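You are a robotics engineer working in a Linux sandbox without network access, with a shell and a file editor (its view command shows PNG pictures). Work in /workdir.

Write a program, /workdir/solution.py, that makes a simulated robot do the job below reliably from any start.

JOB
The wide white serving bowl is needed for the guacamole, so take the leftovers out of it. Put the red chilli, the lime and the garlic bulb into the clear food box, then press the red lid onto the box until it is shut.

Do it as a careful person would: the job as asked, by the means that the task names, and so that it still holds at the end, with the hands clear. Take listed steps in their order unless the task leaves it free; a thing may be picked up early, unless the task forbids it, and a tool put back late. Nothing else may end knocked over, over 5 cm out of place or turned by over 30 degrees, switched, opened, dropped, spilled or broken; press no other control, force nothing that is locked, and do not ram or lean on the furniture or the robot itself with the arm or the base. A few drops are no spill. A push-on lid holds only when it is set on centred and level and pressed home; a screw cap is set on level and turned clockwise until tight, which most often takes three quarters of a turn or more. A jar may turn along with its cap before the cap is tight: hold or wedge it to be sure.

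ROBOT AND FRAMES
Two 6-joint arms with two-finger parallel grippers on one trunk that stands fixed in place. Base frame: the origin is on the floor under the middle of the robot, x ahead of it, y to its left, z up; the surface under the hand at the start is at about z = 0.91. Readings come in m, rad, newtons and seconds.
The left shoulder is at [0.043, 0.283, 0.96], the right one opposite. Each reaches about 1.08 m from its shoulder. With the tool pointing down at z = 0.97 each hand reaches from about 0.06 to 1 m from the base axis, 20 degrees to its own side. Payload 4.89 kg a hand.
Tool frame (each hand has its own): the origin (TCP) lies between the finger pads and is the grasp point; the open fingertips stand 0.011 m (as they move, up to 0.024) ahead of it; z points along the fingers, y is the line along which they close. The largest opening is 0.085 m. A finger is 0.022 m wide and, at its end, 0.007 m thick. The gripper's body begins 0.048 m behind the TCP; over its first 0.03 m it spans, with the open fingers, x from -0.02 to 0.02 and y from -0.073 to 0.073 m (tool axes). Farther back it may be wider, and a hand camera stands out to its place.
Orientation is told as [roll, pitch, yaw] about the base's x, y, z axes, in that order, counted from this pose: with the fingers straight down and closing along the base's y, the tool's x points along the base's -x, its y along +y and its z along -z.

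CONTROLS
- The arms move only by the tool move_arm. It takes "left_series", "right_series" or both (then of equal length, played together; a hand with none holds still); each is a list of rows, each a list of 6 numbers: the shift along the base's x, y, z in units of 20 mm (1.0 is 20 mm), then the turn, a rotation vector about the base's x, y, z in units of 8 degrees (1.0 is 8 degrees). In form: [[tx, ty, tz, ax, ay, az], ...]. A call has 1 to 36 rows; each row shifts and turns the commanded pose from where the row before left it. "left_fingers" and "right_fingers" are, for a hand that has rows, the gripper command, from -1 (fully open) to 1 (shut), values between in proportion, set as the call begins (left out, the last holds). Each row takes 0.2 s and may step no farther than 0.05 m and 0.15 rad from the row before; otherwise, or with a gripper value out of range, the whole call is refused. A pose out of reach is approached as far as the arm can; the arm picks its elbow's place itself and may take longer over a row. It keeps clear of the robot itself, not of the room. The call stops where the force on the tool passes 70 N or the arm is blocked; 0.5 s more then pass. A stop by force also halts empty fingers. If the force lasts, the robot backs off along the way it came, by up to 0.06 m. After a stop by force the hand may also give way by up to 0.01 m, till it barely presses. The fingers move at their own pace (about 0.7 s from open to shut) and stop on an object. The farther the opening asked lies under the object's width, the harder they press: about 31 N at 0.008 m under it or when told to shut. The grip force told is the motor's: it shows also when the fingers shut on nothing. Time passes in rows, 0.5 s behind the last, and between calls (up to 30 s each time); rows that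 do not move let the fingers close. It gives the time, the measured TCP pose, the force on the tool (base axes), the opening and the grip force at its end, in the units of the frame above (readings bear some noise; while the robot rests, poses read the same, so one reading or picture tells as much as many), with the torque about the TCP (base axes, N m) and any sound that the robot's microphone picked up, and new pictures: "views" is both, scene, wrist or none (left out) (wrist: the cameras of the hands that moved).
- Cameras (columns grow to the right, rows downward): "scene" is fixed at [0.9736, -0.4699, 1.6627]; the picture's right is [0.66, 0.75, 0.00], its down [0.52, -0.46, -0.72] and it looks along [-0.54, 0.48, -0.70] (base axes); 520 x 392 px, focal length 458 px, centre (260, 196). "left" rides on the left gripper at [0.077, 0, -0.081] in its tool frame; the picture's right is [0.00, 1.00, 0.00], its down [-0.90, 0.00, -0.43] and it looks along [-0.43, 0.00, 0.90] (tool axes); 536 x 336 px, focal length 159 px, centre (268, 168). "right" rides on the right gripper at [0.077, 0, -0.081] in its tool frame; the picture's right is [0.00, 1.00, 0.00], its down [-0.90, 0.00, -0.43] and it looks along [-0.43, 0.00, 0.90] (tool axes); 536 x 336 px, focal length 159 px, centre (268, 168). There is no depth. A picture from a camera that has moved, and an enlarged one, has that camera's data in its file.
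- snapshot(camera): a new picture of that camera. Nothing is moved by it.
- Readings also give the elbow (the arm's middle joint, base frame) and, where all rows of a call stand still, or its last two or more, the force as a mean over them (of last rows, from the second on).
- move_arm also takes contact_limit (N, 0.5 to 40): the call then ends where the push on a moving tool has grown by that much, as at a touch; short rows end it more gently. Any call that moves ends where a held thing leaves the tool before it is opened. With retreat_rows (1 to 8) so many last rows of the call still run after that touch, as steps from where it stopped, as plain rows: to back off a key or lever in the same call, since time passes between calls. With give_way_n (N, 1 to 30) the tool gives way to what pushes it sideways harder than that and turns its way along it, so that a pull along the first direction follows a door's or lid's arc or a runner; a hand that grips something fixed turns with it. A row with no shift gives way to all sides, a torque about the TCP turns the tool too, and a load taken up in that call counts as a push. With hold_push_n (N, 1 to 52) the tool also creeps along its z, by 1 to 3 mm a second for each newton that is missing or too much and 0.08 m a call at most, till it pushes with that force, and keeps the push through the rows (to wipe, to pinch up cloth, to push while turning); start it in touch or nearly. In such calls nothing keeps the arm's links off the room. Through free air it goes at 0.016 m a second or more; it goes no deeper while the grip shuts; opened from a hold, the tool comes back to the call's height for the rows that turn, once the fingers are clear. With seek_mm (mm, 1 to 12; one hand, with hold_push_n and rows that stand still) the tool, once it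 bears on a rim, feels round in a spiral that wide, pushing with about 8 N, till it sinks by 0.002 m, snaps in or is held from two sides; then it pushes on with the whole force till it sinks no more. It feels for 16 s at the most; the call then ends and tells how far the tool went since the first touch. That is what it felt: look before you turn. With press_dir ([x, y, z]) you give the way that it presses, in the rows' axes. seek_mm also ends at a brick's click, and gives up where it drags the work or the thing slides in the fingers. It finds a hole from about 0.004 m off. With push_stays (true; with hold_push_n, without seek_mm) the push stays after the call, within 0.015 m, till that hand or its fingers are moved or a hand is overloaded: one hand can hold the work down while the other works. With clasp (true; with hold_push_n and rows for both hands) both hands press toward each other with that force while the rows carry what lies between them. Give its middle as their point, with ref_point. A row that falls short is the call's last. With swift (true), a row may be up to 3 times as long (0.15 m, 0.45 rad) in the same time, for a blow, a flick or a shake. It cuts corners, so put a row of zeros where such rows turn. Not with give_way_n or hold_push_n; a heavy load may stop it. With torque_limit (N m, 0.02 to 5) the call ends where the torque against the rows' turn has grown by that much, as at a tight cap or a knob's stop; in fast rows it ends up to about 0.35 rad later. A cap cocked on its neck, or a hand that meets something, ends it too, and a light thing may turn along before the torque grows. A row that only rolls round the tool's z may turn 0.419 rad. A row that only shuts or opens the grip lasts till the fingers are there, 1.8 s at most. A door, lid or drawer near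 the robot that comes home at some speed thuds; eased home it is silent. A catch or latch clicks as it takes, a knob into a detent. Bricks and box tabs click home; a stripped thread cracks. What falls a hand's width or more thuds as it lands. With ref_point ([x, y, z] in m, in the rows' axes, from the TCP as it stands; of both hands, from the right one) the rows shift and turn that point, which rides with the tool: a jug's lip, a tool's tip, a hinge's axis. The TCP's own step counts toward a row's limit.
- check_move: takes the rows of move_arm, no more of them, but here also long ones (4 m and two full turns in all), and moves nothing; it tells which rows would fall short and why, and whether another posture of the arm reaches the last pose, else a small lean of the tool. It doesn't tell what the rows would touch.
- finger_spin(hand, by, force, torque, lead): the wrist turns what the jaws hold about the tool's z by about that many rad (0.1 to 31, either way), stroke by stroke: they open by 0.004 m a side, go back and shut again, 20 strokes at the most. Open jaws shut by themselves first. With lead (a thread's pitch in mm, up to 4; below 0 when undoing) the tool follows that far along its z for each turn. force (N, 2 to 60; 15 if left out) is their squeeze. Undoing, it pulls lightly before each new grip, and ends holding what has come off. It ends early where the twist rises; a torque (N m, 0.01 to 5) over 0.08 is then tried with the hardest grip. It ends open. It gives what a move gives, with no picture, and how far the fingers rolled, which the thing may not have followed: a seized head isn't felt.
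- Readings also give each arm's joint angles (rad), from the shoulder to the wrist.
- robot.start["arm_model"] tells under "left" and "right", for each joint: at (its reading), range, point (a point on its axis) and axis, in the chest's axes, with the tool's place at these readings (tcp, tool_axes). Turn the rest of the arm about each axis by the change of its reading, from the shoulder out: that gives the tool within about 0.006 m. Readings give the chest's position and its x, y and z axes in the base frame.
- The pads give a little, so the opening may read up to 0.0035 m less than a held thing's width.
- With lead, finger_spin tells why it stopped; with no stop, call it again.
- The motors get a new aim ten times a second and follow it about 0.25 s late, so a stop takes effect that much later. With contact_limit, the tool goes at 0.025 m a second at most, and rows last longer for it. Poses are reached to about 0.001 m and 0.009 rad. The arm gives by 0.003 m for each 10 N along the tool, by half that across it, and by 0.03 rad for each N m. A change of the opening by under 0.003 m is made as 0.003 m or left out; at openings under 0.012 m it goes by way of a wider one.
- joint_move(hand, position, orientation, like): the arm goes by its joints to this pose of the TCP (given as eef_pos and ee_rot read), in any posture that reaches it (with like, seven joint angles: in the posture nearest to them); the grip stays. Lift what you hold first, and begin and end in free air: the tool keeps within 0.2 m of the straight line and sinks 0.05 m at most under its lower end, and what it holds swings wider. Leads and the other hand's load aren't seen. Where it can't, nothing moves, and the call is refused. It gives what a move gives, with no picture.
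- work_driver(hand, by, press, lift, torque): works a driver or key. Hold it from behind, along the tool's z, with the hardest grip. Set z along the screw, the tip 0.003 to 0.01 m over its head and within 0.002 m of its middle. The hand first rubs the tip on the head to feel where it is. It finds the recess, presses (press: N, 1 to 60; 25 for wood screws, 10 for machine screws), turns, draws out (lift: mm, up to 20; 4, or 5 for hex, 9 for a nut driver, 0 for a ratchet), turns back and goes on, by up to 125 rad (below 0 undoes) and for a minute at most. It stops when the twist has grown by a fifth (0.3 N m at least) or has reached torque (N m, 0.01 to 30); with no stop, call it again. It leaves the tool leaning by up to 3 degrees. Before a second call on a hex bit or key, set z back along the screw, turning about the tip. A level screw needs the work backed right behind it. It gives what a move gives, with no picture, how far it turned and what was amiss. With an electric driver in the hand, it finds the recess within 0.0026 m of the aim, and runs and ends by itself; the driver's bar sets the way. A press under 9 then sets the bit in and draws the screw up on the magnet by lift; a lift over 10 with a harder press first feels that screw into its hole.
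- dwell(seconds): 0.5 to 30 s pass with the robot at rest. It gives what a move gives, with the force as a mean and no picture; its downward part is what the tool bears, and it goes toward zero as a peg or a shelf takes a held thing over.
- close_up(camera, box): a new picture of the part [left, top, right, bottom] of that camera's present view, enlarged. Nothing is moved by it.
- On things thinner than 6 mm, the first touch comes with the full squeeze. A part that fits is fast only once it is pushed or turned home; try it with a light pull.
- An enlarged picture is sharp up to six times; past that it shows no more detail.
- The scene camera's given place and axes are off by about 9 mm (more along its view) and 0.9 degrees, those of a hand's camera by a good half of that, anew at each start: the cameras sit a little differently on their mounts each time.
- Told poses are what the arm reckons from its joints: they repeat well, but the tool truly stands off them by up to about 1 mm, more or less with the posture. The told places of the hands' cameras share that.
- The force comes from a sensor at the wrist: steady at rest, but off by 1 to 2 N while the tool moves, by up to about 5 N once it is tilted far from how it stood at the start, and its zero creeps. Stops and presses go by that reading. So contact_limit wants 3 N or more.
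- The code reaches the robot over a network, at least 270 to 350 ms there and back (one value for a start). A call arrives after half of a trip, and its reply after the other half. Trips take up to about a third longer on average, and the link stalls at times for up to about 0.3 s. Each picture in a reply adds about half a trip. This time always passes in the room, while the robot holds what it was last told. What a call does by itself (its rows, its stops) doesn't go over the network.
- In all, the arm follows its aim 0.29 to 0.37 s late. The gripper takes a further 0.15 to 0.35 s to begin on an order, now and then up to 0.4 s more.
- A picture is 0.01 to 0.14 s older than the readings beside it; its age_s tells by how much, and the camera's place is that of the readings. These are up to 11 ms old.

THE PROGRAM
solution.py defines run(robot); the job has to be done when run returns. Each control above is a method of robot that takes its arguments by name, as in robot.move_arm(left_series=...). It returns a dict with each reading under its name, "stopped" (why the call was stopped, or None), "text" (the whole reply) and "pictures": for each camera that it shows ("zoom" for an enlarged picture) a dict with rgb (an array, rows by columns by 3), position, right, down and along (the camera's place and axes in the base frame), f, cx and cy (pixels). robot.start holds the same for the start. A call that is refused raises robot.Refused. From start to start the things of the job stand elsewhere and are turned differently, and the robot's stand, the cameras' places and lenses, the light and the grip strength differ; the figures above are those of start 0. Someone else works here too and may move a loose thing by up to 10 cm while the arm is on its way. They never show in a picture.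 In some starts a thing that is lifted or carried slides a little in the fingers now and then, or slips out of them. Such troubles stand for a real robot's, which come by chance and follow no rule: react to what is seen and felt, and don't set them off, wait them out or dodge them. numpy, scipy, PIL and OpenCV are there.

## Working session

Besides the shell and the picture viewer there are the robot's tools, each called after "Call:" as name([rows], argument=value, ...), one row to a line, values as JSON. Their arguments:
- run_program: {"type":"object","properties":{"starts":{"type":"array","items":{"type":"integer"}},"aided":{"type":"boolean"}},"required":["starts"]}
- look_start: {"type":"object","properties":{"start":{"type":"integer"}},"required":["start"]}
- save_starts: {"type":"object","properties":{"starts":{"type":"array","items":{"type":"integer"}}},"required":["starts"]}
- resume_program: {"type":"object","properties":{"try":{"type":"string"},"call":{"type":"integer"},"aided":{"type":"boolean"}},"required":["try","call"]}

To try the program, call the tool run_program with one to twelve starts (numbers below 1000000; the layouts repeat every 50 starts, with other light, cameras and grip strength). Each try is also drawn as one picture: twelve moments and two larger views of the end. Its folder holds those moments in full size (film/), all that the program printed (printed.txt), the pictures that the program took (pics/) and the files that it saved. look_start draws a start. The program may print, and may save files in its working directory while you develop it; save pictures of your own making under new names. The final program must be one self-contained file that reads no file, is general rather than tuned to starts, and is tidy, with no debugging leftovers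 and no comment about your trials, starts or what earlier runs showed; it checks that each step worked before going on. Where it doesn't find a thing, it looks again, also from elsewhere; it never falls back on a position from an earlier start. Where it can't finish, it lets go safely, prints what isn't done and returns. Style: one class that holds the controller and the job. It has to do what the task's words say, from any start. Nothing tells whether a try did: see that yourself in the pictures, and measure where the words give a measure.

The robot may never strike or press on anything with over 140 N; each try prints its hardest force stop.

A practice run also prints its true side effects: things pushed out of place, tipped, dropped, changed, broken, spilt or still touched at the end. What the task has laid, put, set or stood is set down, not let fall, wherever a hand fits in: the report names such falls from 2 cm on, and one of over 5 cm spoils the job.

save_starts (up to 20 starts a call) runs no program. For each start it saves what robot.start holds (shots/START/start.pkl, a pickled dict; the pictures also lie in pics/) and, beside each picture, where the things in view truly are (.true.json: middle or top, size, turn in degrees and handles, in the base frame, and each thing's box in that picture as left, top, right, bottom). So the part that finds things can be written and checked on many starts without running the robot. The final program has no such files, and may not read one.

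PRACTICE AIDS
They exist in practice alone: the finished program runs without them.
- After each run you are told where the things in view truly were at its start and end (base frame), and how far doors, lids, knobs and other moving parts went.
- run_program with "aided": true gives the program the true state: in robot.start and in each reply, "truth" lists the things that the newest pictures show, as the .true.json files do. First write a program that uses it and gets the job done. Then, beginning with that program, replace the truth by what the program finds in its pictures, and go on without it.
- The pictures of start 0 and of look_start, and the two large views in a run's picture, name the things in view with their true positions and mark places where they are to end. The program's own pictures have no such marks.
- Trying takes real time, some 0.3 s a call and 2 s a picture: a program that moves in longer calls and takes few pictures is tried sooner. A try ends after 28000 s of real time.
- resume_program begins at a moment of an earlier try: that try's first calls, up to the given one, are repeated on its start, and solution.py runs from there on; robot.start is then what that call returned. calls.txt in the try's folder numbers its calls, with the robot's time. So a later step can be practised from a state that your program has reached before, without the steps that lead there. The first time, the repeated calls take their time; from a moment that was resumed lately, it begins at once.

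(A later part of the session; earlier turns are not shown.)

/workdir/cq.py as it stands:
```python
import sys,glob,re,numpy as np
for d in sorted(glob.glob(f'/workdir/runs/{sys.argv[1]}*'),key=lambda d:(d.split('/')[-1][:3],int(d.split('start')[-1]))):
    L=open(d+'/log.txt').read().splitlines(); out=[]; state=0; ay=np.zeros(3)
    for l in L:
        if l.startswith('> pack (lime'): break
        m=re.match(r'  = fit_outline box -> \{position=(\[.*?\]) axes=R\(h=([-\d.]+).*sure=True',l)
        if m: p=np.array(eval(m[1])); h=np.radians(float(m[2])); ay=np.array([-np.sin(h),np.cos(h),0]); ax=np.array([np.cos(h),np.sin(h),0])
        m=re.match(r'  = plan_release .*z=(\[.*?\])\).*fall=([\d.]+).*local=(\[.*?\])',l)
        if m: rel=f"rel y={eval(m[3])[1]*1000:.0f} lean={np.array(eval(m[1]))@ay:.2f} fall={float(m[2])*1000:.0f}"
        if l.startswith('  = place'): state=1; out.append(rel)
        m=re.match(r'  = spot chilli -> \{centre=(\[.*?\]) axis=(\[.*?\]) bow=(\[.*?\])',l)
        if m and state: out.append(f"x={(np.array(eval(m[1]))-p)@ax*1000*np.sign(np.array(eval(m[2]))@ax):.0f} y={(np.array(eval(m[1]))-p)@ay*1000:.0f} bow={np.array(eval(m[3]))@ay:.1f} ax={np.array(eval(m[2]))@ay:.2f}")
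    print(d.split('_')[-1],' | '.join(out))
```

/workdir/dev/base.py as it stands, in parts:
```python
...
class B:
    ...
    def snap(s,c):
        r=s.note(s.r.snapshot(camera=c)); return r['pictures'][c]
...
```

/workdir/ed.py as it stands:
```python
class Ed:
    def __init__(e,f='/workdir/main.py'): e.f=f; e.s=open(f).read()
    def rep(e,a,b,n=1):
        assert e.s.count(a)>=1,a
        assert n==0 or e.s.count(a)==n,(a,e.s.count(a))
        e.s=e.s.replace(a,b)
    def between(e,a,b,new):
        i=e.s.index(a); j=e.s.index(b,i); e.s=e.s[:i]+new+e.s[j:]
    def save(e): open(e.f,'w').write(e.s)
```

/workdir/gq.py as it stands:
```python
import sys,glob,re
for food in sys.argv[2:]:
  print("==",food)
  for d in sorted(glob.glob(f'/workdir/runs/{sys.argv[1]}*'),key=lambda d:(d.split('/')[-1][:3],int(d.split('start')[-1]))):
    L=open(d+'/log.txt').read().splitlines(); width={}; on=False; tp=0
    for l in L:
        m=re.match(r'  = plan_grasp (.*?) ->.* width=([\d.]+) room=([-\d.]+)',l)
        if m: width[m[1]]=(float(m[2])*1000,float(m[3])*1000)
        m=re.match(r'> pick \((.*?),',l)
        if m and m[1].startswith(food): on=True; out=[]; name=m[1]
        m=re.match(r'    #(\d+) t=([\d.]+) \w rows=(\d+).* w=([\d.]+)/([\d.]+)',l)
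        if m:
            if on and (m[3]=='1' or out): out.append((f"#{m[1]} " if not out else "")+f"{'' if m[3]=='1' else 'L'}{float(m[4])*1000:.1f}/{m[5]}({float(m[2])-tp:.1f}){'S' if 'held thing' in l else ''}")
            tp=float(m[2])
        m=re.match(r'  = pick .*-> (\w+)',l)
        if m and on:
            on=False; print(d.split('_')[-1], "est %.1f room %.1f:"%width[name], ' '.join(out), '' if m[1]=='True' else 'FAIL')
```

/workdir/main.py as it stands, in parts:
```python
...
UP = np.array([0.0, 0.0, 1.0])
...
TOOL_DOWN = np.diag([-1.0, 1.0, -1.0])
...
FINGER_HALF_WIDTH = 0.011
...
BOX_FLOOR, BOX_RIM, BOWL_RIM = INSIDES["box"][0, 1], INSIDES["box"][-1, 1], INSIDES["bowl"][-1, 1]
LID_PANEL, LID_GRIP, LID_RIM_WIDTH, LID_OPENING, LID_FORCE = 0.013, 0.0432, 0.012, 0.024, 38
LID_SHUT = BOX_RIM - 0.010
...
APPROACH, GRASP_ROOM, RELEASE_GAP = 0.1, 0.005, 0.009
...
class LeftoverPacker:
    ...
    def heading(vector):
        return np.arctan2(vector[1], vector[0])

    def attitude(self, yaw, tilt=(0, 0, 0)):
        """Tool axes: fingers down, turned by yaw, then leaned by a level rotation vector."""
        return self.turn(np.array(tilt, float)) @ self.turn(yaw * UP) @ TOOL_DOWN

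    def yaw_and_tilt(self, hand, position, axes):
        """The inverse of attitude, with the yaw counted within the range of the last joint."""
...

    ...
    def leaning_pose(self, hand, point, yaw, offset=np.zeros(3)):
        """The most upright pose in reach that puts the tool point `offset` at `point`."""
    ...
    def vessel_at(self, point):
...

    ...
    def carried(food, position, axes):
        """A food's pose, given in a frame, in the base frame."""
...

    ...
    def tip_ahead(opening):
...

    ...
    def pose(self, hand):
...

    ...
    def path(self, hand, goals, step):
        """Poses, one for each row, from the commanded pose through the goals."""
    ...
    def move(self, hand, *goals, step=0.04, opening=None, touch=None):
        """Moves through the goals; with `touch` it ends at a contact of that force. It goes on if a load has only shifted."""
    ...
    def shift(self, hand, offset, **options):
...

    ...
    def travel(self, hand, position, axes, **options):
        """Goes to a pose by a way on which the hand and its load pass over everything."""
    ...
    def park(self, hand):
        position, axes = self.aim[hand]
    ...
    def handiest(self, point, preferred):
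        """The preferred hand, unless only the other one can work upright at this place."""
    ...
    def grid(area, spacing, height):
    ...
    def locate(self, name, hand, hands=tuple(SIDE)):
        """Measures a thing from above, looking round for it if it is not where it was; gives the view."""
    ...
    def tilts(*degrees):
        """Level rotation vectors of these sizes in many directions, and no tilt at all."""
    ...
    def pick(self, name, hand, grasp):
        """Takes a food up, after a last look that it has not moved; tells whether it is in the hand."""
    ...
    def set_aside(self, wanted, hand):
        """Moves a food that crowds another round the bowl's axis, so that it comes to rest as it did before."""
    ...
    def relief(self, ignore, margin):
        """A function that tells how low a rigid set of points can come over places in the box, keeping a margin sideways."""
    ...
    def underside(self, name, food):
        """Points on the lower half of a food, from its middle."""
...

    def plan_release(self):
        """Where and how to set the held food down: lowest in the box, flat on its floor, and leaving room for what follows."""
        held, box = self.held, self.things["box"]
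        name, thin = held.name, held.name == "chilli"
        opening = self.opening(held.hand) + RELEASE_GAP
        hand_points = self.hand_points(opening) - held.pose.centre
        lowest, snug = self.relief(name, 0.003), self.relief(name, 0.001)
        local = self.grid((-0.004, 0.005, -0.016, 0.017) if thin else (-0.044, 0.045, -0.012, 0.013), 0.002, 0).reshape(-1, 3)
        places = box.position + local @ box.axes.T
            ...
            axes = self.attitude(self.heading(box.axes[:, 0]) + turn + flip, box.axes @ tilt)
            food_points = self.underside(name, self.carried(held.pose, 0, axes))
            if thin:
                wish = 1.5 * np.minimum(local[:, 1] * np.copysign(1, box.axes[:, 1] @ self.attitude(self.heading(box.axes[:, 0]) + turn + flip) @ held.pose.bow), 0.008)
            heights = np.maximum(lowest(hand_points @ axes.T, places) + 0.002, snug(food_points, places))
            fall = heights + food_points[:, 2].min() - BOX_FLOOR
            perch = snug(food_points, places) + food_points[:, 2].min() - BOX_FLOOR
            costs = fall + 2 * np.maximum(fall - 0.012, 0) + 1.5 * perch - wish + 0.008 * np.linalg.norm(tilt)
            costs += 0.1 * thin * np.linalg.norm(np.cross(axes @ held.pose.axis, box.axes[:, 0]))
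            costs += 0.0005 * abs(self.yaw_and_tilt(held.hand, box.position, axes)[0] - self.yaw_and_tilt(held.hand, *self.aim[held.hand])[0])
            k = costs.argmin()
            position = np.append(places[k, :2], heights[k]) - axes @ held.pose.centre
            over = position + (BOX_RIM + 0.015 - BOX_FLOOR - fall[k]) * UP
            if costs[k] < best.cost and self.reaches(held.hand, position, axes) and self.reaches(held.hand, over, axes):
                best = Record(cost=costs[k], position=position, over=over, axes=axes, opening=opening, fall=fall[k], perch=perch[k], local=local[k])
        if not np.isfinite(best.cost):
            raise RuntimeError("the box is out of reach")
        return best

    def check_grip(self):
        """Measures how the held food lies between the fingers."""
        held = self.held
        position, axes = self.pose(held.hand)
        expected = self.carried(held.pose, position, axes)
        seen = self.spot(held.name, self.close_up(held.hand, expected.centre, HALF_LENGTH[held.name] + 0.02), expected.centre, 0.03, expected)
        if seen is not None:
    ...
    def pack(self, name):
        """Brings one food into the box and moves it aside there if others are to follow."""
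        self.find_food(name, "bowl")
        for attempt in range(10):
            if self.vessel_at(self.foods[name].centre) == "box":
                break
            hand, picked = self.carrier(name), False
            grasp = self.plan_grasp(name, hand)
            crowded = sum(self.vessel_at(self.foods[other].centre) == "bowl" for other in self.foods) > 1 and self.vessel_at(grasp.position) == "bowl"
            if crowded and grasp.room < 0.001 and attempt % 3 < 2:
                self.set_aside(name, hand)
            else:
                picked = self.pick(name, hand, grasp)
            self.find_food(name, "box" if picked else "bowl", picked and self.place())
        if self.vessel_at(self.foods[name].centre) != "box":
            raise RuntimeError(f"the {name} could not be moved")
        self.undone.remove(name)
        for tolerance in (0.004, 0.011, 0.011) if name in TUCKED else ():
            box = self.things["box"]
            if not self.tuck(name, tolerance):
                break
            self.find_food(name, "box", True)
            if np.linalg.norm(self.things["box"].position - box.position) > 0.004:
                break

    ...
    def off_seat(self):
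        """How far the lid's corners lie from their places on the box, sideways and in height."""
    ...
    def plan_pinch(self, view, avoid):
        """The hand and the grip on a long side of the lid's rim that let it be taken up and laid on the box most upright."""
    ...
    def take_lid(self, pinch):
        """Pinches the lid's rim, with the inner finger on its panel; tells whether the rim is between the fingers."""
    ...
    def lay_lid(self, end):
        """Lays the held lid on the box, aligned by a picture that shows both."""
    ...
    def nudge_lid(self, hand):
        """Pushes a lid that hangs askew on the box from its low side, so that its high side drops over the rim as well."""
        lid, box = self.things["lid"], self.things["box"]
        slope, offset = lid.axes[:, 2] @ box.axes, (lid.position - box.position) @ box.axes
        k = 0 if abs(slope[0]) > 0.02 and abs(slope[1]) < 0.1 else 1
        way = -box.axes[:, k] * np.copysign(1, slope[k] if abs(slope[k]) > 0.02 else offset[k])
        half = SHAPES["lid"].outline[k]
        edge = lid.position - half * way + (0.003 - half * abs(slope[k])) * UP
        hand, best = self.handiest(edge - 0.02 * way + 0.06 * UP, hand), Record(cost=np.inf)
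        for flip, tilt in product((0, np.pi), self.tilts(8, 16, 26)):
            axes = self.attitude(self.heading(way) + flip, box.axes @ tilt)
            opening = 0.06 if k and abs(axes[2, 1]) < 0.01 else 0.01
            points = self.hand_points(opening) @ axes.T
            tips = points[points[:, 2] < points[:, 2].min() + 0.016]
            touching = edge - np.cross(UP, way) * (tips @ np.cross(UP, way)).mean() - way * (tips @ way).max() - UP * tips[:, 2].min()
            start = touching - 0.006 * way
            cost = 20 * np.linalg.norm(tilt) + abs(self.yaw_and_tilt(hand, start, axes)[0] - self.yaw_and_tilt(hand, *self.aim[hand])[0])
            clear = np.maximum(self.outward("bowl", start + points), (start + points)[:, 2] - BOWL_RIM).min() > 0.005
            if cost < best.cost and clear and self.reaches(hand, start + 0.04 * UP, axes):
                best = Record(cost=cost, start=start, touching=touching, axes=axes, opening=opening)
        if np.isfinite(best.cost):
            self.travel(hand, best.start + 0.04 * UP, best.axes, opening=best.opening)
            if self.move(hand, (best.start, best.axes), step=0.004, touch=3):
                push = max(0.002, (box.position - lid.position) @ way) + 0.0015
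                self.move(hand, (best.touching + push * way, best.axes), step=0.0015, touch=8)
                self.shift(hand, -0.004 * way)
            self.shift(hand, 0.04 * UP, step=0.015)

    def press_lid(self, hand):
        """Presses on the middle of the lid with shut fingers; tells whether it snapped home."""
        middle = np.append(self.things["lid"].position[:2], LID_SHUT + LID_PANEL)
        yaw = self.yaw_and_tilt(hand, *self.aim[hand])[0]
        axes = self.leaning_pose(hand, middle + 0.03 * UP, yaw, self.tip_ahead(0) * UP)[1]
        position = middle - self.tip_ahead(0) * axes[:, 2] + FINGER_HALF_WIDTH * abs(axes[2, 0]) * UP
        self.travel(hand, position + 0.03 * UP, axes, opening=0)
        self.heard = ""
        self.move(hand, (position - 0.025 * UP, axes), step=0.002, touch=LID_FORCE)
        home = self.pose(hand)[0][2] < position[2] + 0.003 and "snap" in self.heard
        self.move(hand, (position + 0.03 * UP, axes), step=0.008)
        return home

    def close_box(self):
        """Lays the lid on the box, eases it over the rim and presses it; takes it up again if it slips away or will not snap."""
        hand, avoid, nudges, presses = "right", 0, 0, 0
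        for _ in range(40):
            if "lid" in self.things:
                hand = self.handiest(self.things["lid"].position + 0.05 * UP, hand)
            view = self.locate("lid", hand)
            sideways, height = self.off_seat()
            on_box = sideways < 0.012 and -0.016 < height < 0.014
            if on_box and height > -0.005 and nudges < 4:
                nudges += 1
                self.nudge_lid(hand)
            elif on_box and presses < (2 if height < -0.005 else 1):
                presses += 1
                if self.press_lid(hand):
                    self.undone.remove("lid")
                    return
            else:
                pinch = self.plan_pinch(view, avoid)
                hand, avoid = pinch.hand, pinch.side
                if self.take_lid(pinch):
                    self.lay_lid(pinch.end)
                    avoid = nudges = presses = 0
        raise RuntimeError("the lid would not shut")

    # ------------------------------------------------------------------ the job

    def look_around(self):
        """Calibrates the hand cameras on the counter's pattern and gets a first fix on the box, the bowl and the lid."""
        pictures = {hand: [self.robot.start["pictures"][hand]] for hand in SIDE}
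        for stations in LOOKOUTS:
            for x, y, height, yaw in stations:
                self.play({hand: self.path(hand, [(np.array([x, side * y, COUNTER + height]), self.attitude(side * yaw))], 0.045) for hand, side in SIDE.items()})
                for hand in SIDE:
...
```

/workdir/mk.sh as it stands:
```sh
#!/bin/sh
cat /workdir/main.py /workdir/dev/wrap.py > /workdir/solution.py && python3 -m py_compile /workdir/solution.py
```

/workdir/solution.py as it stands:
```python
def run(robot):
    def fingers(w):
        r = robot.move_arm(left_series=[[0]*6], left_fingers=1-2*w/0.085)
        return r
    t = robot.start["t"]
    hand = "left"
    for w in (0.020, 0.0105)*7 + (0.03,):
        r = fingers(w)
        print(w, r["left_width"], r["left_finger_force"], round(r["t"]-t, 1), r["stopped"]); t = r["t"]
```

```bash
cd /workdir && cat > /tmp/e2.py <<'EOF'
import sys; sys.path.insert(0,'/workdir')
from ed import Ed
e=Ed()
e.between('''    def plan_release(self):''','''            costs += 0.1 * thin''','''    def worth(self, name, food, offsets):
        """How well places in the box suit a food: the chilli belongs with its back to a side, the lime at the chilli's thick end."""
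        along, across = self.things["box"].axes.T[:2]
        if name == "chilli":
            return 1.5 * np.minimum(offsets @ across * np.copysign(1, food.bow @ across), 0.008)
        if name == "lime" and "chilli" in self.foods:
            toward_stem = offsets @ self.foods["chilli"].axis
            return 0.15 * toward_stem + 3 * np.minimum(toward_stem - 0.012, 0)
        return 0.1 * abs(offsets @ along)

    def plan_release(self):
        """Where and how to set the held food down: lowest in the box, flat on its floor, and leaving room for what follows."""
        held, box = self.held, self.things["box"]
        name, thin = held.name, held.name == "chilli"
        opening = self.opening(held.hand) + RELEASE_GAP
        hand_points = self.hand_points(opening) - held.pose.centre
        lowest, snug = self.relief(name, 0.003), self.relief(name, 0.001)
        local = self.grid((-0.004, 0.005, -0.016, 0.017) if thin else (-0.044, 0.045, -0.012, 0.013), 0.002, 0).reshape(-1, 3)
        places = box.position + local @ box.axes.T
        turns = [-self.heading(TOOL_DOWN @ held.pose.axis)] if thin else np.pi / 2 + np.radians([0, -15, 15, -30, 30])
        best = Record(cost=np.inf)
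        for turn, flip, tilt in product(turns, (0, np.pi), self.tilts(8, 16, 24, 34)):
            axes = self.attitude(self.heading(box.axes[:, 0]) + turn + flip, box.axes @ tilt)
            food = self.carried(held.pose, 0, axes)
            food_points = self.underside(name, food)
            resting = snug(food_points, places)
            heights = np.maximum(lowest(hand_points @ axes.T, places) + 0.002, resting)
            fall, perch = (level + food_points[:, 2].min() - BOX_FLOOR for level in (heights, resting))
            costs = fall + 2 * np.maximum(fall - 0.012, 0) + 1.5 * perch + 0.008 * np.linalg.norm(tilt) - self.worth(name, food, places - box.position)
''')
e.rep('''np.cross(axes @ held.pose.axis, box.axes[:, 0])''','''np.cross(food.axis, box.axes[:, 0])''')
e.rep('''        for attempt in range(10):
            if self.vessel_at(self.foods[name].centre) == "box":''','''        room_needed = -0.002
        for _ in range(10):
            if self.vessel_at(self.foods[name].centre) == "box":''')
e.rep('''            if crowded and grasp.room < 0.001 and attempt % 3 < 2:
                self.set_aside(name, hand)
            else:
                picked = self.pick(name, hand, grasp)
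''','''            if crowded and grasp.room < room_needed:
                self.set_aside(name, hand)
                room_needed = min(room_needed, -0.001) - 0.001
            else:
                picked = self.pick(name, hand, grasp)
                room_needed = 0.001
''')
e.rep('''        if np.isfinite(best.cost):
            self.travel(hand, best.start + 0.04 * UP, best.axes, opening=best.opening)
            if self.move(hand, (best.start, best.axes), step=0.004, touch=3):
                push = max(0.002, (box.position - lid.position) @ way) + 0.0015
                self.move(hand, (best.touching + push * way, best.axes), step=0.0015, touch=8)
                self.shift(hand, -0.004 * way)
            self.shift(hand, 0.04 * UP, step=0.015)
''','''        if not np.isfinite(best.cost):
            return False
        self.travel(hand, best.start + 0.04 * UP, best.axes, opening=best.opening)
        if self.move(hand, (best.start, best.axes), step=0.004, touch=3):
            push = max(0.002, (box.position - lid.position) @ way) + 0.0015
            self.move(hand, (best.touching + push * way, best.axes), step=0.0015, touch=8)
            self.shift(hand, -0.004 * way)
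        self.shift(hand, 0.04 * UP, step=0.015)
        return True
''')
e.rep('''"""Pushes a lid that hangs askew on the box from its low side, so that its high side drops over the rim as well."""''','''"""Pushes a lid that hangs askew from its low side, so that its high side drops over the rim too; tells whether it pushed."""''')
e.between('''    def press_lid(self, hand):''','''    # ------------------------------------------------------------------ the job''','''    def press_lid(self, hand):
        """Presses on the middle of the lid with shut fingers; tells whether it snapped home and stays there with the hand away."""
        middle = np.append(self.things["lid"].position[:2], LID_SHUT + LID_PANEL)
        yaw = self.yaw_and_tilt(hand, *self.aim[hand])[0]
        axes = self.leaning_pose(hand, middle + 0.03 * UP, yaw, self.tip_ahead(0) * UP)[1]
        position = middle - self.tip_ahead(0) * axes[:, 2] + FINGER_HALF_WIDTH * abs(axes[2, 0]) * UP
        self.travel(hand, position + 0.03 * UP, axes, opening=0)
        self.heard = ""
        self.move(hand, (position - 0.025 * UP, axes), step=0.002, touch=LID_FORCE)
        home = self.pose(hand)[0][2] < position[2] + 0.003 and "snap" in self.heard
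        self.move(hand, (position + 0.03 * UP, axes), step=0.008)
        if home:
            self.park(hand)
        return home and "pop" not in self.heard

    def close_box(self):
        """Lays the lid on the box, eases it over the rim and presses it; takes it up again if it slips away or will not snap."""
        hand, avoid, remedies, nudges_left = "right", 0, [], 8
        for _ in range(24):
            if "lid" in self.things:
                hand = self.handiest(self.things["lid"].position + 0.05 * UP, hand)
            view = self.locate("lid", hand)
            sideways, height = self.off_seat()
            if not (sideways < 0.016 and -0.016 < height < 0.014):
                remedies = []
            if not remedies:
                pinch = self.plan_pinch(view, avoid)
                hand, avoid = pinch.hand, pinch.side
                if self.take_lid(pinch):
                    self.lay_lid(pinch.end)
                    avoid, remedies = 0, ["nudge", "nudge", "press", "nudge", "press"]
            elif remedies[0] == "nudge" and height > -0.005 and nudges_left and self.nudge_lid(hand):
                remedies, nudges_left = remedies[1:], nudges_left - 1
            elif self.press_lid(hand):
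                self.undone.remove("lid")
                return
            else:
                remedies = remedies[remedies.index("press") + 1:]
        raise RuntimeError("the lid would not shut")

''')
e.save()
EOF
python3 /tmp/e2.py && ./mk.sh
```

```text
(no output)
```

Call:
run_program(starts=[0,1,12,13,21,40,3,4,16,17,18,19], aided=true)

```text
start 0: the program ran to its end; ended at 356 s after 157 calls; force stops 0; side effects: none; picture: runs/060_start0/film.png
truly, at the start (base frame, m): chilli middle [0.694, 0.204, 0.928], turned -108.0 degrees; food box middle [0.652, -0.096, 0.94], turned 95.0 degrees; lime middle [0.665, 0.227, 0.941], turned -34.0 degrees; garlic bulb middle [0.645, 0.183, 0.948], turned -41.0 degrees; lid middle [0.63, -0.341, 0.918], turned -90.0 degrees; serving bowl middle [0.69, 0.2, 0.96], turned -90.0 degrees; black phone middle [0.828, -0.254, 0.914], turned -85.0 degrees
truly, at the end (base frame, m): chilli middle [0.675, -0.093, 0.923], turned -80.0 degrees; food box middle [0.653, -0.097, 0.94], turned 95.0 degrees; lime middle [0.65, -0.129, 0.938], turned -174.0 degrees; garlic bulb middle [0.653, -0.074, 0.936], turned 126.0 degrees; potato masher middle [0.71, 0.57, 0.94], turned -90.0 degrees
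sim time 355.7 calls 157

start 1: the program ran to its end; ended at 331 s after 141 calls; force stops 0; side effects: none; picture: runs/060_start1/film.png
truly, at the start (base frame, m): chilli middle [0.694, 0.154, 0.928], turned -108.0 degrees; food box middle [0.706, -0.121, 0.94], turned 54.0 degrees; lime middle [0.665, 0.177, 0.941], turned -34.0 degrees; garlic bulb middle [0.645, 0.133, 0.948], turned -41.0 degrees; lid middle [0.63, -0.355, 0.918], turned -90.0 degrees; black phone middle [0.828, -0.304, 0.914], turned -85.0 degrees; serving bowl middle [0.69, 0.15, 0.96], turned -90.0 degrees
truly, at the end (base frame, m): chilli middle [0.714, -0.144, 0.921], turned -124.0 degrees; food box middle [0.696, -0.128, 0.94], turned 55.0 degrees; lime middle [0.678, -0.143, 0.937], turned -46.0 degrees; garlic bulb middle [0.714, -0.093, 0.94], turned -86.0 degrees; potato masher middle [0.71, 0.52, 0.94], turned -90.0 degrees
sim time 330.8 calls 141

start 12: the program ran to its end; ended at 449 s after 205 calls; force stops 0; side effects: none; picture: runs/060_start12/film.png
truly, at the start (base frame, m): chilli middle [0.744, 0.254, 0.928], turned -108.0 degrees; food box middle [0.547, -0.1, 0.94], turned 100.0 degrees; lime middle [0.715, 0.277, 0.941], turned -34.0 degrees; garlic bulb middle [0.695, 0.233, 0.948], turned -41.0 degrees; serving bowl middle [0.74, 0.25, 0.96], turned -90.0 degrees
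truly, at the end (base frame, m): chilli middle [0.523, -0.094, 0.923], turned -89.0 degrees; food box middle [0.547, -0.099, 0.94], turned 100.0 degrees; lime middle [0.556, -0.128, 0.938], turned -6.0 degrees; garlic bulb middle [0.545, -0.052, 0.931], turned -39.0 degrees; potato masher middle [0.76, 0.62, 0.94], turned -90.0 degrees
truly, parts that move: fourth worktop cupboard drawer slides from 0 (shut) to 340 (open) mm: 0 at the start, 0 to 0 on the way, 0 at the end; third worktop cupboard drawer slides from 0 (shut) to 340 (open) mm: 0 at the start, 0 to 0 on the way, 0 at the end
sim time 449.2 calls 205

start 13: the program ran to its end; ended at 298 s after 142 calls; force stops 0; side effects: none; picture: runs/060_start13/film.png
truly, at the start (base frame, m): chilli middle [0.644, 0.254, 0.928], turned -108.0 degrees; food box middle [0.437, 0.168, 0.94], turned -83.0 degrees; lime middle [0.615, 0.277, 0.941], turned -34.0 degrees; garlic bulb middle [0.595, 0.233, 0.948], turned -41.0 degrees; lid middle [0.459, -0.16, 0.918], turned -90.0 degrees; serving bowl middle [0.64, 0.25, 0.96], turned -90.0 degrees; potato masher middle [0.66, 0.62, 0.94], turned -90.0 degrees; fork middle [0.74, 0.62, 0.921], turned -90.0 degrees
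truly, at the end (base frame, m): chilli middle [0.459, 0.17, 0.92], turned -78.0 degrees; food box middle [0.435, 0.166, 0.94], turned -82.0 degrees; potato masher middle [0.66, 0.62, 0.94], turned -90.0 degrees; serving bowl middle [0.64, 0.25, 0.96], turned -90.0 degrees
truly, parts that move: third worktop cupboard drawer slides from 0 (shut) to 340 (open) mm: 0 at the start, 0 to 0 on the way, 0 at the end
sim time 298.4 calls 142

start 21: the program ran to its end; ended at 739 s after 341 calls; force stops 0; side effects: none; picture: runs/060_start21/film.png
truly, at the start (base frame, m): chilli middle [0.744, 0.154, 0.928], turned -108.0 degrees; food box middle [0.8, -0.128, 0.94], turned 10.0 degrees; lime middle [0.715, 0.177, 0.941], turned -34.0 degrees; garlic bulb middle [0.695, 0.133, 0.948], turned -41.0 degrees; lid middle [0.649, -0.26, 0.918], turned -90.0 degrees; black phone middle [0.878, -0.304, 0.914], turned -85.0 degrees; fourth worktop cupboard drawer middle [0.685, -0.42, 0.761], slid to 0.0 (shut 0.0, open 0.34)
truly, at the end (base frame, m): chilli middle [0.793, -0.104, 0.921], turned -170.0 degrees; food box middle [0.8, -0.12, 0.94], turned 8.0 degrees; lime middle [0.764, -0.132, 0.941], turned -87.0 degrees; garlic bulb middle [0.832, -0.128, 0.942], turned -104.0 degrees; potato masher middle [0.76, 0.52, 0.94], turned -90.0 degrees
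truly, parts that move: fourth worktop cupboard drawer slides from 0 (shut) to 340 (open) mm: 0 at the start, 0 to 0 on the way, 0 at the end
Stopped, because the lid would not shut. Not done: lid.
sim time 739.0 calls 341

start 40: the program ran to its end; ended at 295 s after 141 calls; force stops 0; side effects: none; picture: runs/060_start40/film.png
truly, at the start (base frame, m): chilli middle [0.694, 0.204, 0.928], turned -108.0 degrees; food box middle [0.468, 0.134, 0.94], turned 85.0 degrees; lime middle [0.665, 0.227, 0.941], turned -34.0 degrees; garlic bulb middle [0.645, 0.183, 0.948], turned -41.0 degrees; lid middle [0.512, -0.21, 0.918], turned -90.0 degrees; serving bowl middle [0.69, 0.2, 0.96], turned -90.0 degrees
truly, at the end (base frame, m): chilli middle [0.49, 0.138, 0.922], turned -86.0 degrees; food box middle [0.467, 0.134, 0.94], turned 86.0 degrees; lime middle [0.457, 0.1, 0.937], turned -27.0 degrees; garlic bulb middle [0.462, 0.158, 0.94], turned -47.0 degrees; potato masher middle [0.71, 0.57, 0.94], turned -90.0 degrees
sim time 294.8 calls 141

start 3: the program ran to its end; ended at 361 s after 148 calls; force stops 0; side effects: none; picture: runs/060_start3/film.png
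truly, at the start (base frame, m): chilli middle [0.744, 0.254, 0.928], turned -108.0 degrees; food box middle [0.826, -0.013, 0.94], turned 91.0 degrees; lime middle [0.715, 0.277, 0.941], turned -34.0 degrees; garlic bulb middle [0.695, 0.233, 0.948], turned -41.0 degrees; lid middle [0.582, -0.16, 0.918], turned -90.0 degrees
truly, at the end (base frame, m): chilli middle [0.851, -0.035, 0.922], turned -93.0 degrees; food box middle [0.826, -0.028, 0.94], turned 91.0 degrees; lime middle [0.821, -0.05, 0.937], turned 0.0 degrees; garlic bulb middle [0.828, 0.014, 0.944], turned 142.0 degrees; potato masher middle [0.76, 0.62, 0.94], turned -90.0 degrees
truly, parts that move: third worktop cupboard drawer slides from 0 (shut) to 340 (open) mm: 0 at the start, 0 to 0 on the way, 0 at the end; fourth worktop cupboard drawer slides from 0 (shut) to 340 (open) mm: 0 at the start, 0 to 0 on the way, 0 at the end
sim time 360.8 calls 148

start 4: the program ran to its end; ended at 334 s after 147 calls; force stops 0; side effects: none; picture: runs/060_start4/film.png
truly, at the start (base frame, m): chilli middle [0.744, 0.204, 0.928], turned -108.0 degrees; food box middle [0.656, -0.159, 0.94], turned -13.0 degrees; lime middle [0.715, 0.227, 0.941], turned -34.0 degrees; garlic bulb middle [0.695, 0.183, 0.948], turned -41.0 degrees; lid middle [0.68, -0.349, 0.918], turned -90.0 degrees
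truly, at the end (base frame, m): chilli middle [0.649, -0.183, 0.922], turned 172.0 degrees; food box middle [0.652, -0.16, 0.94], turned -13.0 degrees; lime middle [0.623, -0.147, 0.938], turned 77.0 degrees; garlic bulb middle [0.677, -0.158, 0.94], turned -147.0 degrees; potato masher middle [0.76, 0.57, 0.94], turned -90.0 degrees
truly, parts that move: third worktop cupboard drawer slides from 0 (shut) to 340 (open) mm: 0 at the start, 0 to 0 on the way, 0 at the end; fourth worktop cupboard drawer slides from 0 (shut) to 340 (open) mm: 0 at the start, 0 to 0 on the way, 0 at the end
sim time 333.5 calls 147

start 16: the program ran to its end; ended at 332 s after 154 calls; force stops 0; side effects: none; picture: runs/060_start16/film.png
truly, at the start (base frame, m): chilli middle [0.644, 0.204, 0.928], turned -108.0 degrees; food box middle [0.579, -0.05, 0.94], turned -3.0 degrees; lime middle [0.615, 0.227, 0.941], turned -34.0 degrees; garlic bulb middle [0.595, 0.183, 0.948], turned -41.0 degrees; lid middle [0.492, -0.21, 0.918], turned -90.0 degrees; serving bowl middle [0.64, 0.2, 0.96], turned -90.0 degrees
truly, at the end (base frame, m): chilli middle [0.568, -0.077, 0.922], turned 173.0 degrees; food box middle [0.572, -0.053, 0.94], turned -7.0 degrees; lime middle [0.545, -0.043, 0.939], turned -81.0 degrees; garlic bulb middle [0.6, -0.05, 0.941], turned 112.0 degrees; potato masher middle [0.66, 0.57, 0.94], turned -90.0 degrees; fork middle [0.74, 0.57, 0.921], turned -90.0 degrees
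sim time 331.7 calls 154

start 17: the program ran to its end; ended at 351 s after 159 calls; force stops 0; side effects: none; picture: runs/060_start17/film.png
truly, at the start (base frame, m): chilli middle [0.694, 0.204, 0.928], turned -108.0 degrees; food box middle [0.565, -0.048, 0.94], turned 64.0 degrees; lime middle [0.665, 0.227, 0.941], turned -34.0 degrees; garlic bulb middle [0.645, 0.183, 0.948], turned -41.0 degrees; serving bowl middle [0.69, 0.2, 0.96], turned -90.0 degrees
truly, at the end (base frame, m): chilli middle [0.583, -0.069, 0.921], turned -112.0 degrees; food box middle [0.562, -0.056, 0.94], turned 67.0 degrees; lime middle [0.548, -0.075, 0.937], turned -37.0 degrees; garlic bulb middle [0.58, -0.022, 0.944], turned 130.0 degrees
truly, parts that move: third worktop cupboard drawer slides from 0 (shut) to 340 (open) mm: 0 at the start, 0 to 0 on the way, 0 at the end; fourth worktop cupboard drawer slides from 0 (shut) to 340 (open) mm: 0 at the start, 0 to 0 on the way, 0 at the end
sim time 350.4 calls 159

start 18: the program ran to its end; ended at 305 s after 140 calls; force stops 0; side effects: none; picture: runs/060_start18/film.png
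truly, at the start (base frame, m): chilli middle [0.644, 0.204, 0.928], turned -108.0 degrees; food box middle [0.523, -0.12, 0.94], turned -83.0 degrees; lime middle [0.615, 0.227, 0.941], turned -34.0 degrees; garlic bulb middle [0.595, 0.183, 0.948], turned -41.0 degrees; lid middle [0.58, -0.409, 0.918], turned -90.0 degrees; black phone middle [0.778, -0.254, 0.914], turned -85.0 degrees; serving bowl middle [0.64, 0.2, 0.96], turned -90.0 degrees
truly, at the end (base frame, m): chilli middle [0.547, -0.123, 0.922], turned -77.0 degrees; food box middle [0.525, -0.128, 0.94], turned -81.0 degrees; lime middle [0.523, -0.151, 0.937], turned -3.0 degrees; garlic bulb middle [0.512, -0.089, 0.946], turned 151.0 degrees; potato masher middle [0.66, 0.57, 0.94], turned -90.0 degrees; fork middle [0.74, 0.57, 0.921], turned -90.0 degrees; tomato middle [0.72, 0.751, 0.935], turned -90.0 degrees
sim time 304.7 calls 140

start 19: the program ran to its end; ended at 415 s after 198 calls; force stops 0; side effects: none; picture: runs/060_start19/film.png
truly, at the start (base frame, m): chilli middle [0.694, 0.204, 0.928], turned -108.0 degrees; food box middle [0.69, -0.049, 0.94], turned -166.0 degrees; lime middle [0.665, 0.227, 0.941], turned -34.0 degrees; garlic bulb middle [0.645, 0.183, 0.948], turned -41.0 degrees; serving bowl middle [0.69, 0.2, 0.96], turned -90.0 degrees; lid middle [0.689, -0.21, 0.918], turned -90.0 degrees
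truly, at the end (base frame, m): chilli middle [0.699, -0.071, 0.924], turned -162.0 degrees; food box middle [0.69, -0.05, 0.94], turned -167.0 degrees; lime middle [0.644, -0.057, 0.938], turned 56.0 degrees; garlic bulb middle [0.727, -0.042, 0.936], turned 82.0 degrees; potato masher middle [0.71, 0.57, 0.94], turned -90.0 degrees
sim time 414.7 calls 198
```

```bash
cd /workdir; python3 sm.py 060 | cut -c1-700; python3 cq.py 060; python3 pq.py 060; python3 gq.py 060 chilli
```

```text
060_start0 
   pack:ch#9 set_aside#12 pick:ga#12 pick:ch#28 place#36 tuck:ch#49 tuck:ch#57 (-) 
   pack:li#57 pick:li#60 place#68 tuck:li#81 tuck:li#89 (-) 
   pack:ga#89 pick:ga#92 place#100 SLIP FAIL search_counter#107 pick:ga#112 place#123 take_lid#139 lay_lid#145 press_lid#153 SNAP TRUE lid ([0.653, -0.097, 0.969], -84.0, 0)
060_start1 
   pack:ch#9 set_aside#13 pick:ga#13 pick:ch#28 place#36 tuck:ch#49 tuck:ch#57 (-) 
   pack:li#57 pick:li#60 place#68 tuck:li#81 
   pack:ga#89 pick:ga#92 place#100 take_lid#116 lay_lid#122 nudge_lid#130 press_lid#137 SNAP TRUE lid ([0.696, -0.128, 0.969], -125.0, 0)
060_start3 
   pack:ch#9 set_aside#12 pick:ga#12 pick:ch#28 place#36 tuck:ch#49 tuck:ch#59 (-) 
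   pack:li#59 pick:li#62 place#70 tuck:li#83 
   pack:ga#93 pick:ga#96 place#104 take_lid#121 lay_lid#127 nudge_lid#135 press_lid#144 SNAP TRUE lid ([0.826, -0.028, 0.969], -90.0, 0)
060_start4 
   pack:ch#9 set_aside#12 pick:ga#12 pick:ch#28 place#36 tuck:ch#49 tuck:ch#57 (-) 
   pack:li#57 pick:li#60 place#68 tuck:li#81 tuck:li#89 (-) 
   pack:ga#89 pick:ga#92 place#100 take_lid#116 lay_lid#122 nudge_lid#129 nudge_lid#136 press_lid#143 SNAP TRUE lid ([0.652, -0.16, 0.969], -12.0, 0)
060_start12 
   pack:ch#9 set_aside#12 pick:ga#12 pick:ch#28 FAIL set_aside#35 pick:li#35 set_aside#50 pick:li#50 pick:ch#65 place#73 tuck:ch#86 tuck:ch#94 (-) 
   pack:li#94 pick:li#97 place#105 tuck:li#118 tuck:li#126 (-) 
   pack:ga#126 pick:ga#129 SLIP FAIL pick:ga#144 place#154 take_lid#170 lay_lid#176 SLIP take_lid#179 lay_lid#185 SLIP take_lid#188 lay_lid#194 press_lid#201 SNAP TRUE lid ([0.547, -0.099, 0.969], -80.0, 0)
060_start13 
   pack:ch#9 set_aside#12 pick:ga#12 pick:ch#28 place#36 tuck:ch#49 tuck:ch#57 (-) 
   pack:li#57 pick:li#60 place#68 tuck:li#81 tuck:li#89 (-) 
   pack:ga#89 pick:ga#92 place#100 take_lid#116 lay_lid#123 nudge_lid#131 press_lid#138 SNAP TRUE lid ([0.435, 0.166, 0.969], -82.0, 0)
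060_start16 
   pack:ch#9 set_aside#12 pick:ga#12 pick:ch#29 place#37 tuck:ch#50 tuck:ch#58 (-) 
   pack:li#58 pick:li#61 place#69 tuck:li#82 
   pack:ga#90 pick:ga#93 place#101 SLIP FAIL search_counter#108 pick:ga#113 place#124 SLIP FAIL take_lid#136 lay_lid#142 press_lid#150 SNAP TRUE lid ([0.572, -0.053, 0.969], -7.0, 0)
060_start17 
   pack:ch#9 set_aside#12 pick:ga#12 pick:ch#28 place#36 tuck:ch#49 tuck:ch#57 tuck:ch#65 
   pack:li#73 pick:li#76 place#84 tuck:li#97 
   pack:ga#105 pick:ga#108 place#117 take_lid#134 lay_lid#140 nudge_lid#148 press_lid#155 SNAP TRUE lid ([0.562, -0.056, 0.969], -113.0, 0)
060_start18 
   pack:ch#9 set_aside#12 pick:ga#12 pick:ch#28 place#36 tuck:ch#49 tuck:ch#57 (-) 
   pack:li#57 pick:li#60 place#68 tuck:li#81 
   pack:ga#89 pick:ga#92 place#100 take_lid#116 lay_lid#122 nudge_lid#129 press_lid#136 SNAP TRUE lid ([0.525, -0.128, 0.969], -81.0, 0)
060_start19 
   pack:ch#9 set_aside#12 pick:ga#12 SLIP set_aside#25 pick:ga#25 FAIL set_aside#30 pick:ga#30 SLIP FAIL pick:ch#48 place#56 tuck:ch#69 tuck:ch#77 tuck:ch#85 
   pack:li#93 pick:li#96 place#104 tuck:li#117 tuck:li#125 (-) 
   pack:ga#125 pick:ga#128 place#140 take_lid#156 lay_lid#162 SLIP take_lid#165 lay_lid#171 SLIP take_lid#174 lay_lid#180 nudge_lid#187 press_lid#194 SNAP TRUE lid ([0.69, -0.05, 0.969], -167.0, 0)
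060_start21 
   pack:ch#9 set_aside#13 pick:ga#13 pick:ch#28 place#37 tuck:ch#51 
   pack:li#61 pick:li#64 place#73 tuck:li#87 tuck:li#97 (-) 
   pack:ga#97 pick:ga#100 place#108 SLIP THUD FAIL search_counter#115 pick:ga#120 place#128 take_lid#145 lay_lid#151 SLIP take_lid#154 FAIL take_lid#158 FAIL take_lid#168 FAIL take_lid#172 FAIL take_lid#182 FAIL take_lid#192 FAIL take_lid#196 FAIL take_lid#206 FAIL take_lid#216 FAIL take_lid#226 FAIL take_lid#236 FAIL take_lid#246 FAIL take_lid#256 FAIL take_lid#260 FAIL take_lid#270 FAIL take_lid#274 FAIL take_lid#284 FAIL take_lid#294 FAIL take_lid#304 FAIL take_lid#308 FAIL take_lid#318 FAIL take_lid#322 FAIL take_lid#332 FAIL let_go#340 TRUE lid ([0.809, -0.288, 0.924], -127.0, 175)
060_start40 
   pack:ch#9 set_aside#12 pick:ga#12 pick:ch#28 place#36 tuck:ch#49 tuck:ch#57 (-) 
   pack:li#57 pick:li#60 place#68 tuck:li#81 tuck:li#89 (-) 
   pack:ga#89 pick:ga#92 place#100 take_lid#116 lay_lid#122 nudge_lid#130 press_lid#137 SNAP TRUE lid ([0.467, 0.134, 0.969], -94.0, 0)
start0 rel y=-8 lean=-0.14 fall=17 | x=-0 y=-13 bow=-0.4 ax=-0.10 | x=-1 y=-19 bow=-0.3 ax=-0.07
start1 rel y=-10 lean=-0.14 fall=18 | x=8 y=-2 bow=-0.9 ax=-0.04 | x=7 y=-20 bow=-0.9 ax=-0.04
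start3 rel y=-10 lean=-0.20 fall=14 | x=9 y=-6 bow=-0.9 ax=0.02 | x=10 y=-16 bow=-0.9 ax=-0.03
start4 rel y=8 lean=0.14 fall=17 | x=-1 y=18 bow=0.6 ax=0.10 | x=-1 y=20 bow=0.6 ax=0.07
start12 rel y=4 lean=0.14 fall=18 | x=-8 y=11 bow=0.4 ax=0.17 | x=-8 y=22 bow=0.5 ax=0.07
start13 rel y=-6 lean=-0.10 fall=11 | x=8 y=-4 bow=-0.9 ax=0.06 | x=3 y=-17 bow=-0.9 ax=-0.09
start16 rel y=4 lean=0.00 fall=17 | x=3 y=11 bow=0.4 ax=0.13 | x=3 y=24 bow=0.3 ax=-0.01
start17 rel y=-8 lean=-0.14 fall=19 | x=8 y=-1 bow=-0.9 ax=0.01 | x=5 y=-15 bow=-1.0 ax=-0.11 | x=6 y=-16 bow=-1.0 ax=-0.09 | x=6 y=-16 bow=-1.0 ax=-0.09
start18 rel y=-6 lean=-0.14 fall=17 | x=-0 y=-18 bow=-0.4 ax=-0.11 | x=-0 y=-23 bow=-0.4 ax=-0.07
start19 rel y=-4 lean=-0.14 fall=17 | x=2 y=-0 bow=-0.9 ax=0.02 | x=0 y=0 bow=-1.0 ax=0.01 | x=1 y=0 bow=-0.9 ax=0.01 | x=0 y=2 bow=-0.9 ax=0.01
start21 rel y=0 lean=0.00 fall=16 | x=6 y=6 bow=-0.9 ax=-0.02 | x=7 y=17 bow=-0.8 ax=0.00
start40 rel y=-8 lean=-0.14 fall=19 | x=-4 y=-16 bow=-0.4 ax=-0.11 | x=-2 y=-21 bow=-0.3 ax=-0.08
start0 li x=26 y=-6 fall=0 perch=0 | ga x=-26 y=-0 fall=6 perch=2 | ga x=-28 y=-4 fall=0 perch=0 | bow->wall 0.3 | ch=(-2,23,923) | li=(31,-5,938) | ga=(-23,4,936)
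start1 li x=18 y=-6 fall=1 perch=1 | ga x=-40 y=2 fall=17 perch=0 | bow->wall 1.0 | ch=(2,25,921) | li=(22,-6,937) | ga=(-40,-5,940)
start3 li x=12 y=-6 fall=3 perch=3 | ga x=-30 y=4 fall=19 perch=0 | bow->wall 0.9 | ch=(6,25,922) | li=(21,-5,937) | ga=(-43,2,944)
start4 li x=22 y=-6 fall=1 perch=1 | ga x=-30 y=-2 fall=0 perch=0 | bow->wall 0.6 | ch=(-1,23,922) | li=(32,-6,938) | ga=(-24,-7,940)
start12 li x=18 y=-6 fall=1 perch=1 | ga x=-28 y=-4 fall=12 perch=2 | bow->wall 0.5 | ch=(-9,22,923) | li=(31,-5,938) | ga=(-46,-7,931)
start13 li x=22 y=-6 fall=2 perch=2 | ga x=-30 y=2 fall=12 perch=2 | bow->wall 0.9 | ch=(-0,24,920) | li=(29,-6,937) | ga=(-41,2,945)
start16 li x=24 y=-6 fall=0 perch=0 | ga x=-32 y=2 fall=17 perch=2 | ga x=-32 y=0 fall=6 perch=0 | bow->wall 0.3 | ch=(2,24,923) | li=(28,-7,939) | ga=(-27,-6,941)
start17 li x=14 y=-6 fall=4 perch=4 | ga x=-28 y=2 fall=15 perch=1 | bow->wall 1.0 | ch=(3,25,921) | li=(23,-5,937) | ga=(-39,4,944)
start18 li x=22 y=-6 fall=0 perch=0 | ga x=-38 y=-2 fall=15 perch=2 | bow->wall 0.4 | ch=(-2,23,922) | li=(22,-5,937) | ga=(-41,-6,946)
start19 li x=14 y=8 fall=12 perch=12 | ga x=-24 y=8 fall=3 perch=0 | bow->wall -0.9 | ch=(-4,-23,923) | li=(47,2,938) | ga=(-37,-1,937)
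start21 li x=26 y=-8 fall=8 perch=8 | ga x=-30 y=-2 fall=12 perch=7 | ga x=-30 y=-4 fall=11 perch=5 | bow->wall -0.8 | ch=(4,17,921) | li=(37,-7,941) | ga=(-31,-12,942)
start40 li x=30 y=-6 fall=0 perch=0 | ga x=-28 y=-2 fall=8 perch=3 | bow->wall 0.3 | ch=(-6,23,922) | li=(34,-6,937) | ga=(-24,-6,940)
== chilli
start0 est 17.0 room 5.1: #33 20.3/0.0(1.6) 20.3/0.0(1.2) 16.0/13.7(2.2) L15.7/13.5(2.8) 
start1 est 17.0 room 5.0: #33 20.0/0.2(1.5) 20.0/0.0(1.3) 13.3/11.1(1.6) L13.3/11.1(2.8) 
start3 est 17.0 room 5.2: #33 19.5/0.0(1.5) 19.5/0.1(1.1) 16.1/24.1(1.5) L15.1/21.5(2.7) 
start4 est 17.0 room 4.8: #33 20.2/0.1(1.7) 20.2/0.1(1.1) 15.1/23.0(1.6) L14.8/21.9(2.8) 
start12 est 17.0 room -2.7:  FAIL
start12 est 17.0 room 3.0: #70 19.6/0.1(1.3) 19.6/0.2(1.2) 12.8/7.9(1.7) L12.8/7.3(2.8) 
start13 est 17.0 room 2.8: #33 19.5/0.2(1.5) 19.5/0.0(1.1) 14.7/19.1(1.5) L14.1/17.0(2.8) 
start16 est 17.0 room 4.7: #34 19.9/0.1(1.5) 19.9/0.0(1.2) 16.8/14.8(1.4) L16.4/13.1(2.7) 
start17 est 17.0 room 5.0: #33 20.2/0.6(1.6) 20.2/0.2(1.1) 16.6/12.8(2.4) L15.5/11.8(2.8) 
start18 est 17.0 room 5.1: #33 19.5/0.0(1.6) 19.5/0.0(1.3) 15.9/15.0(1.6) L15.9/14.7(2.8) 
start19 est 17.0 room -0.8: #53 20.5/0.1(1.6) 20.5/0.0(1.2) 13.7/8.9(1.6) L13.7/8.3(2.8) 
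start21 est 17.0 room 3.1: #34 19.5/0.2(1.6) 19.5/0.0(1.2) 15.7/13.2(2.4) L15.2/12.5(2.8) 
start40 est 17.0 room 4.5: #33 19.6/0.0(1.6) 19.6/0.0(1.1) 15.6/17.6(1.5) L15.6/17.6(2.6) 
```

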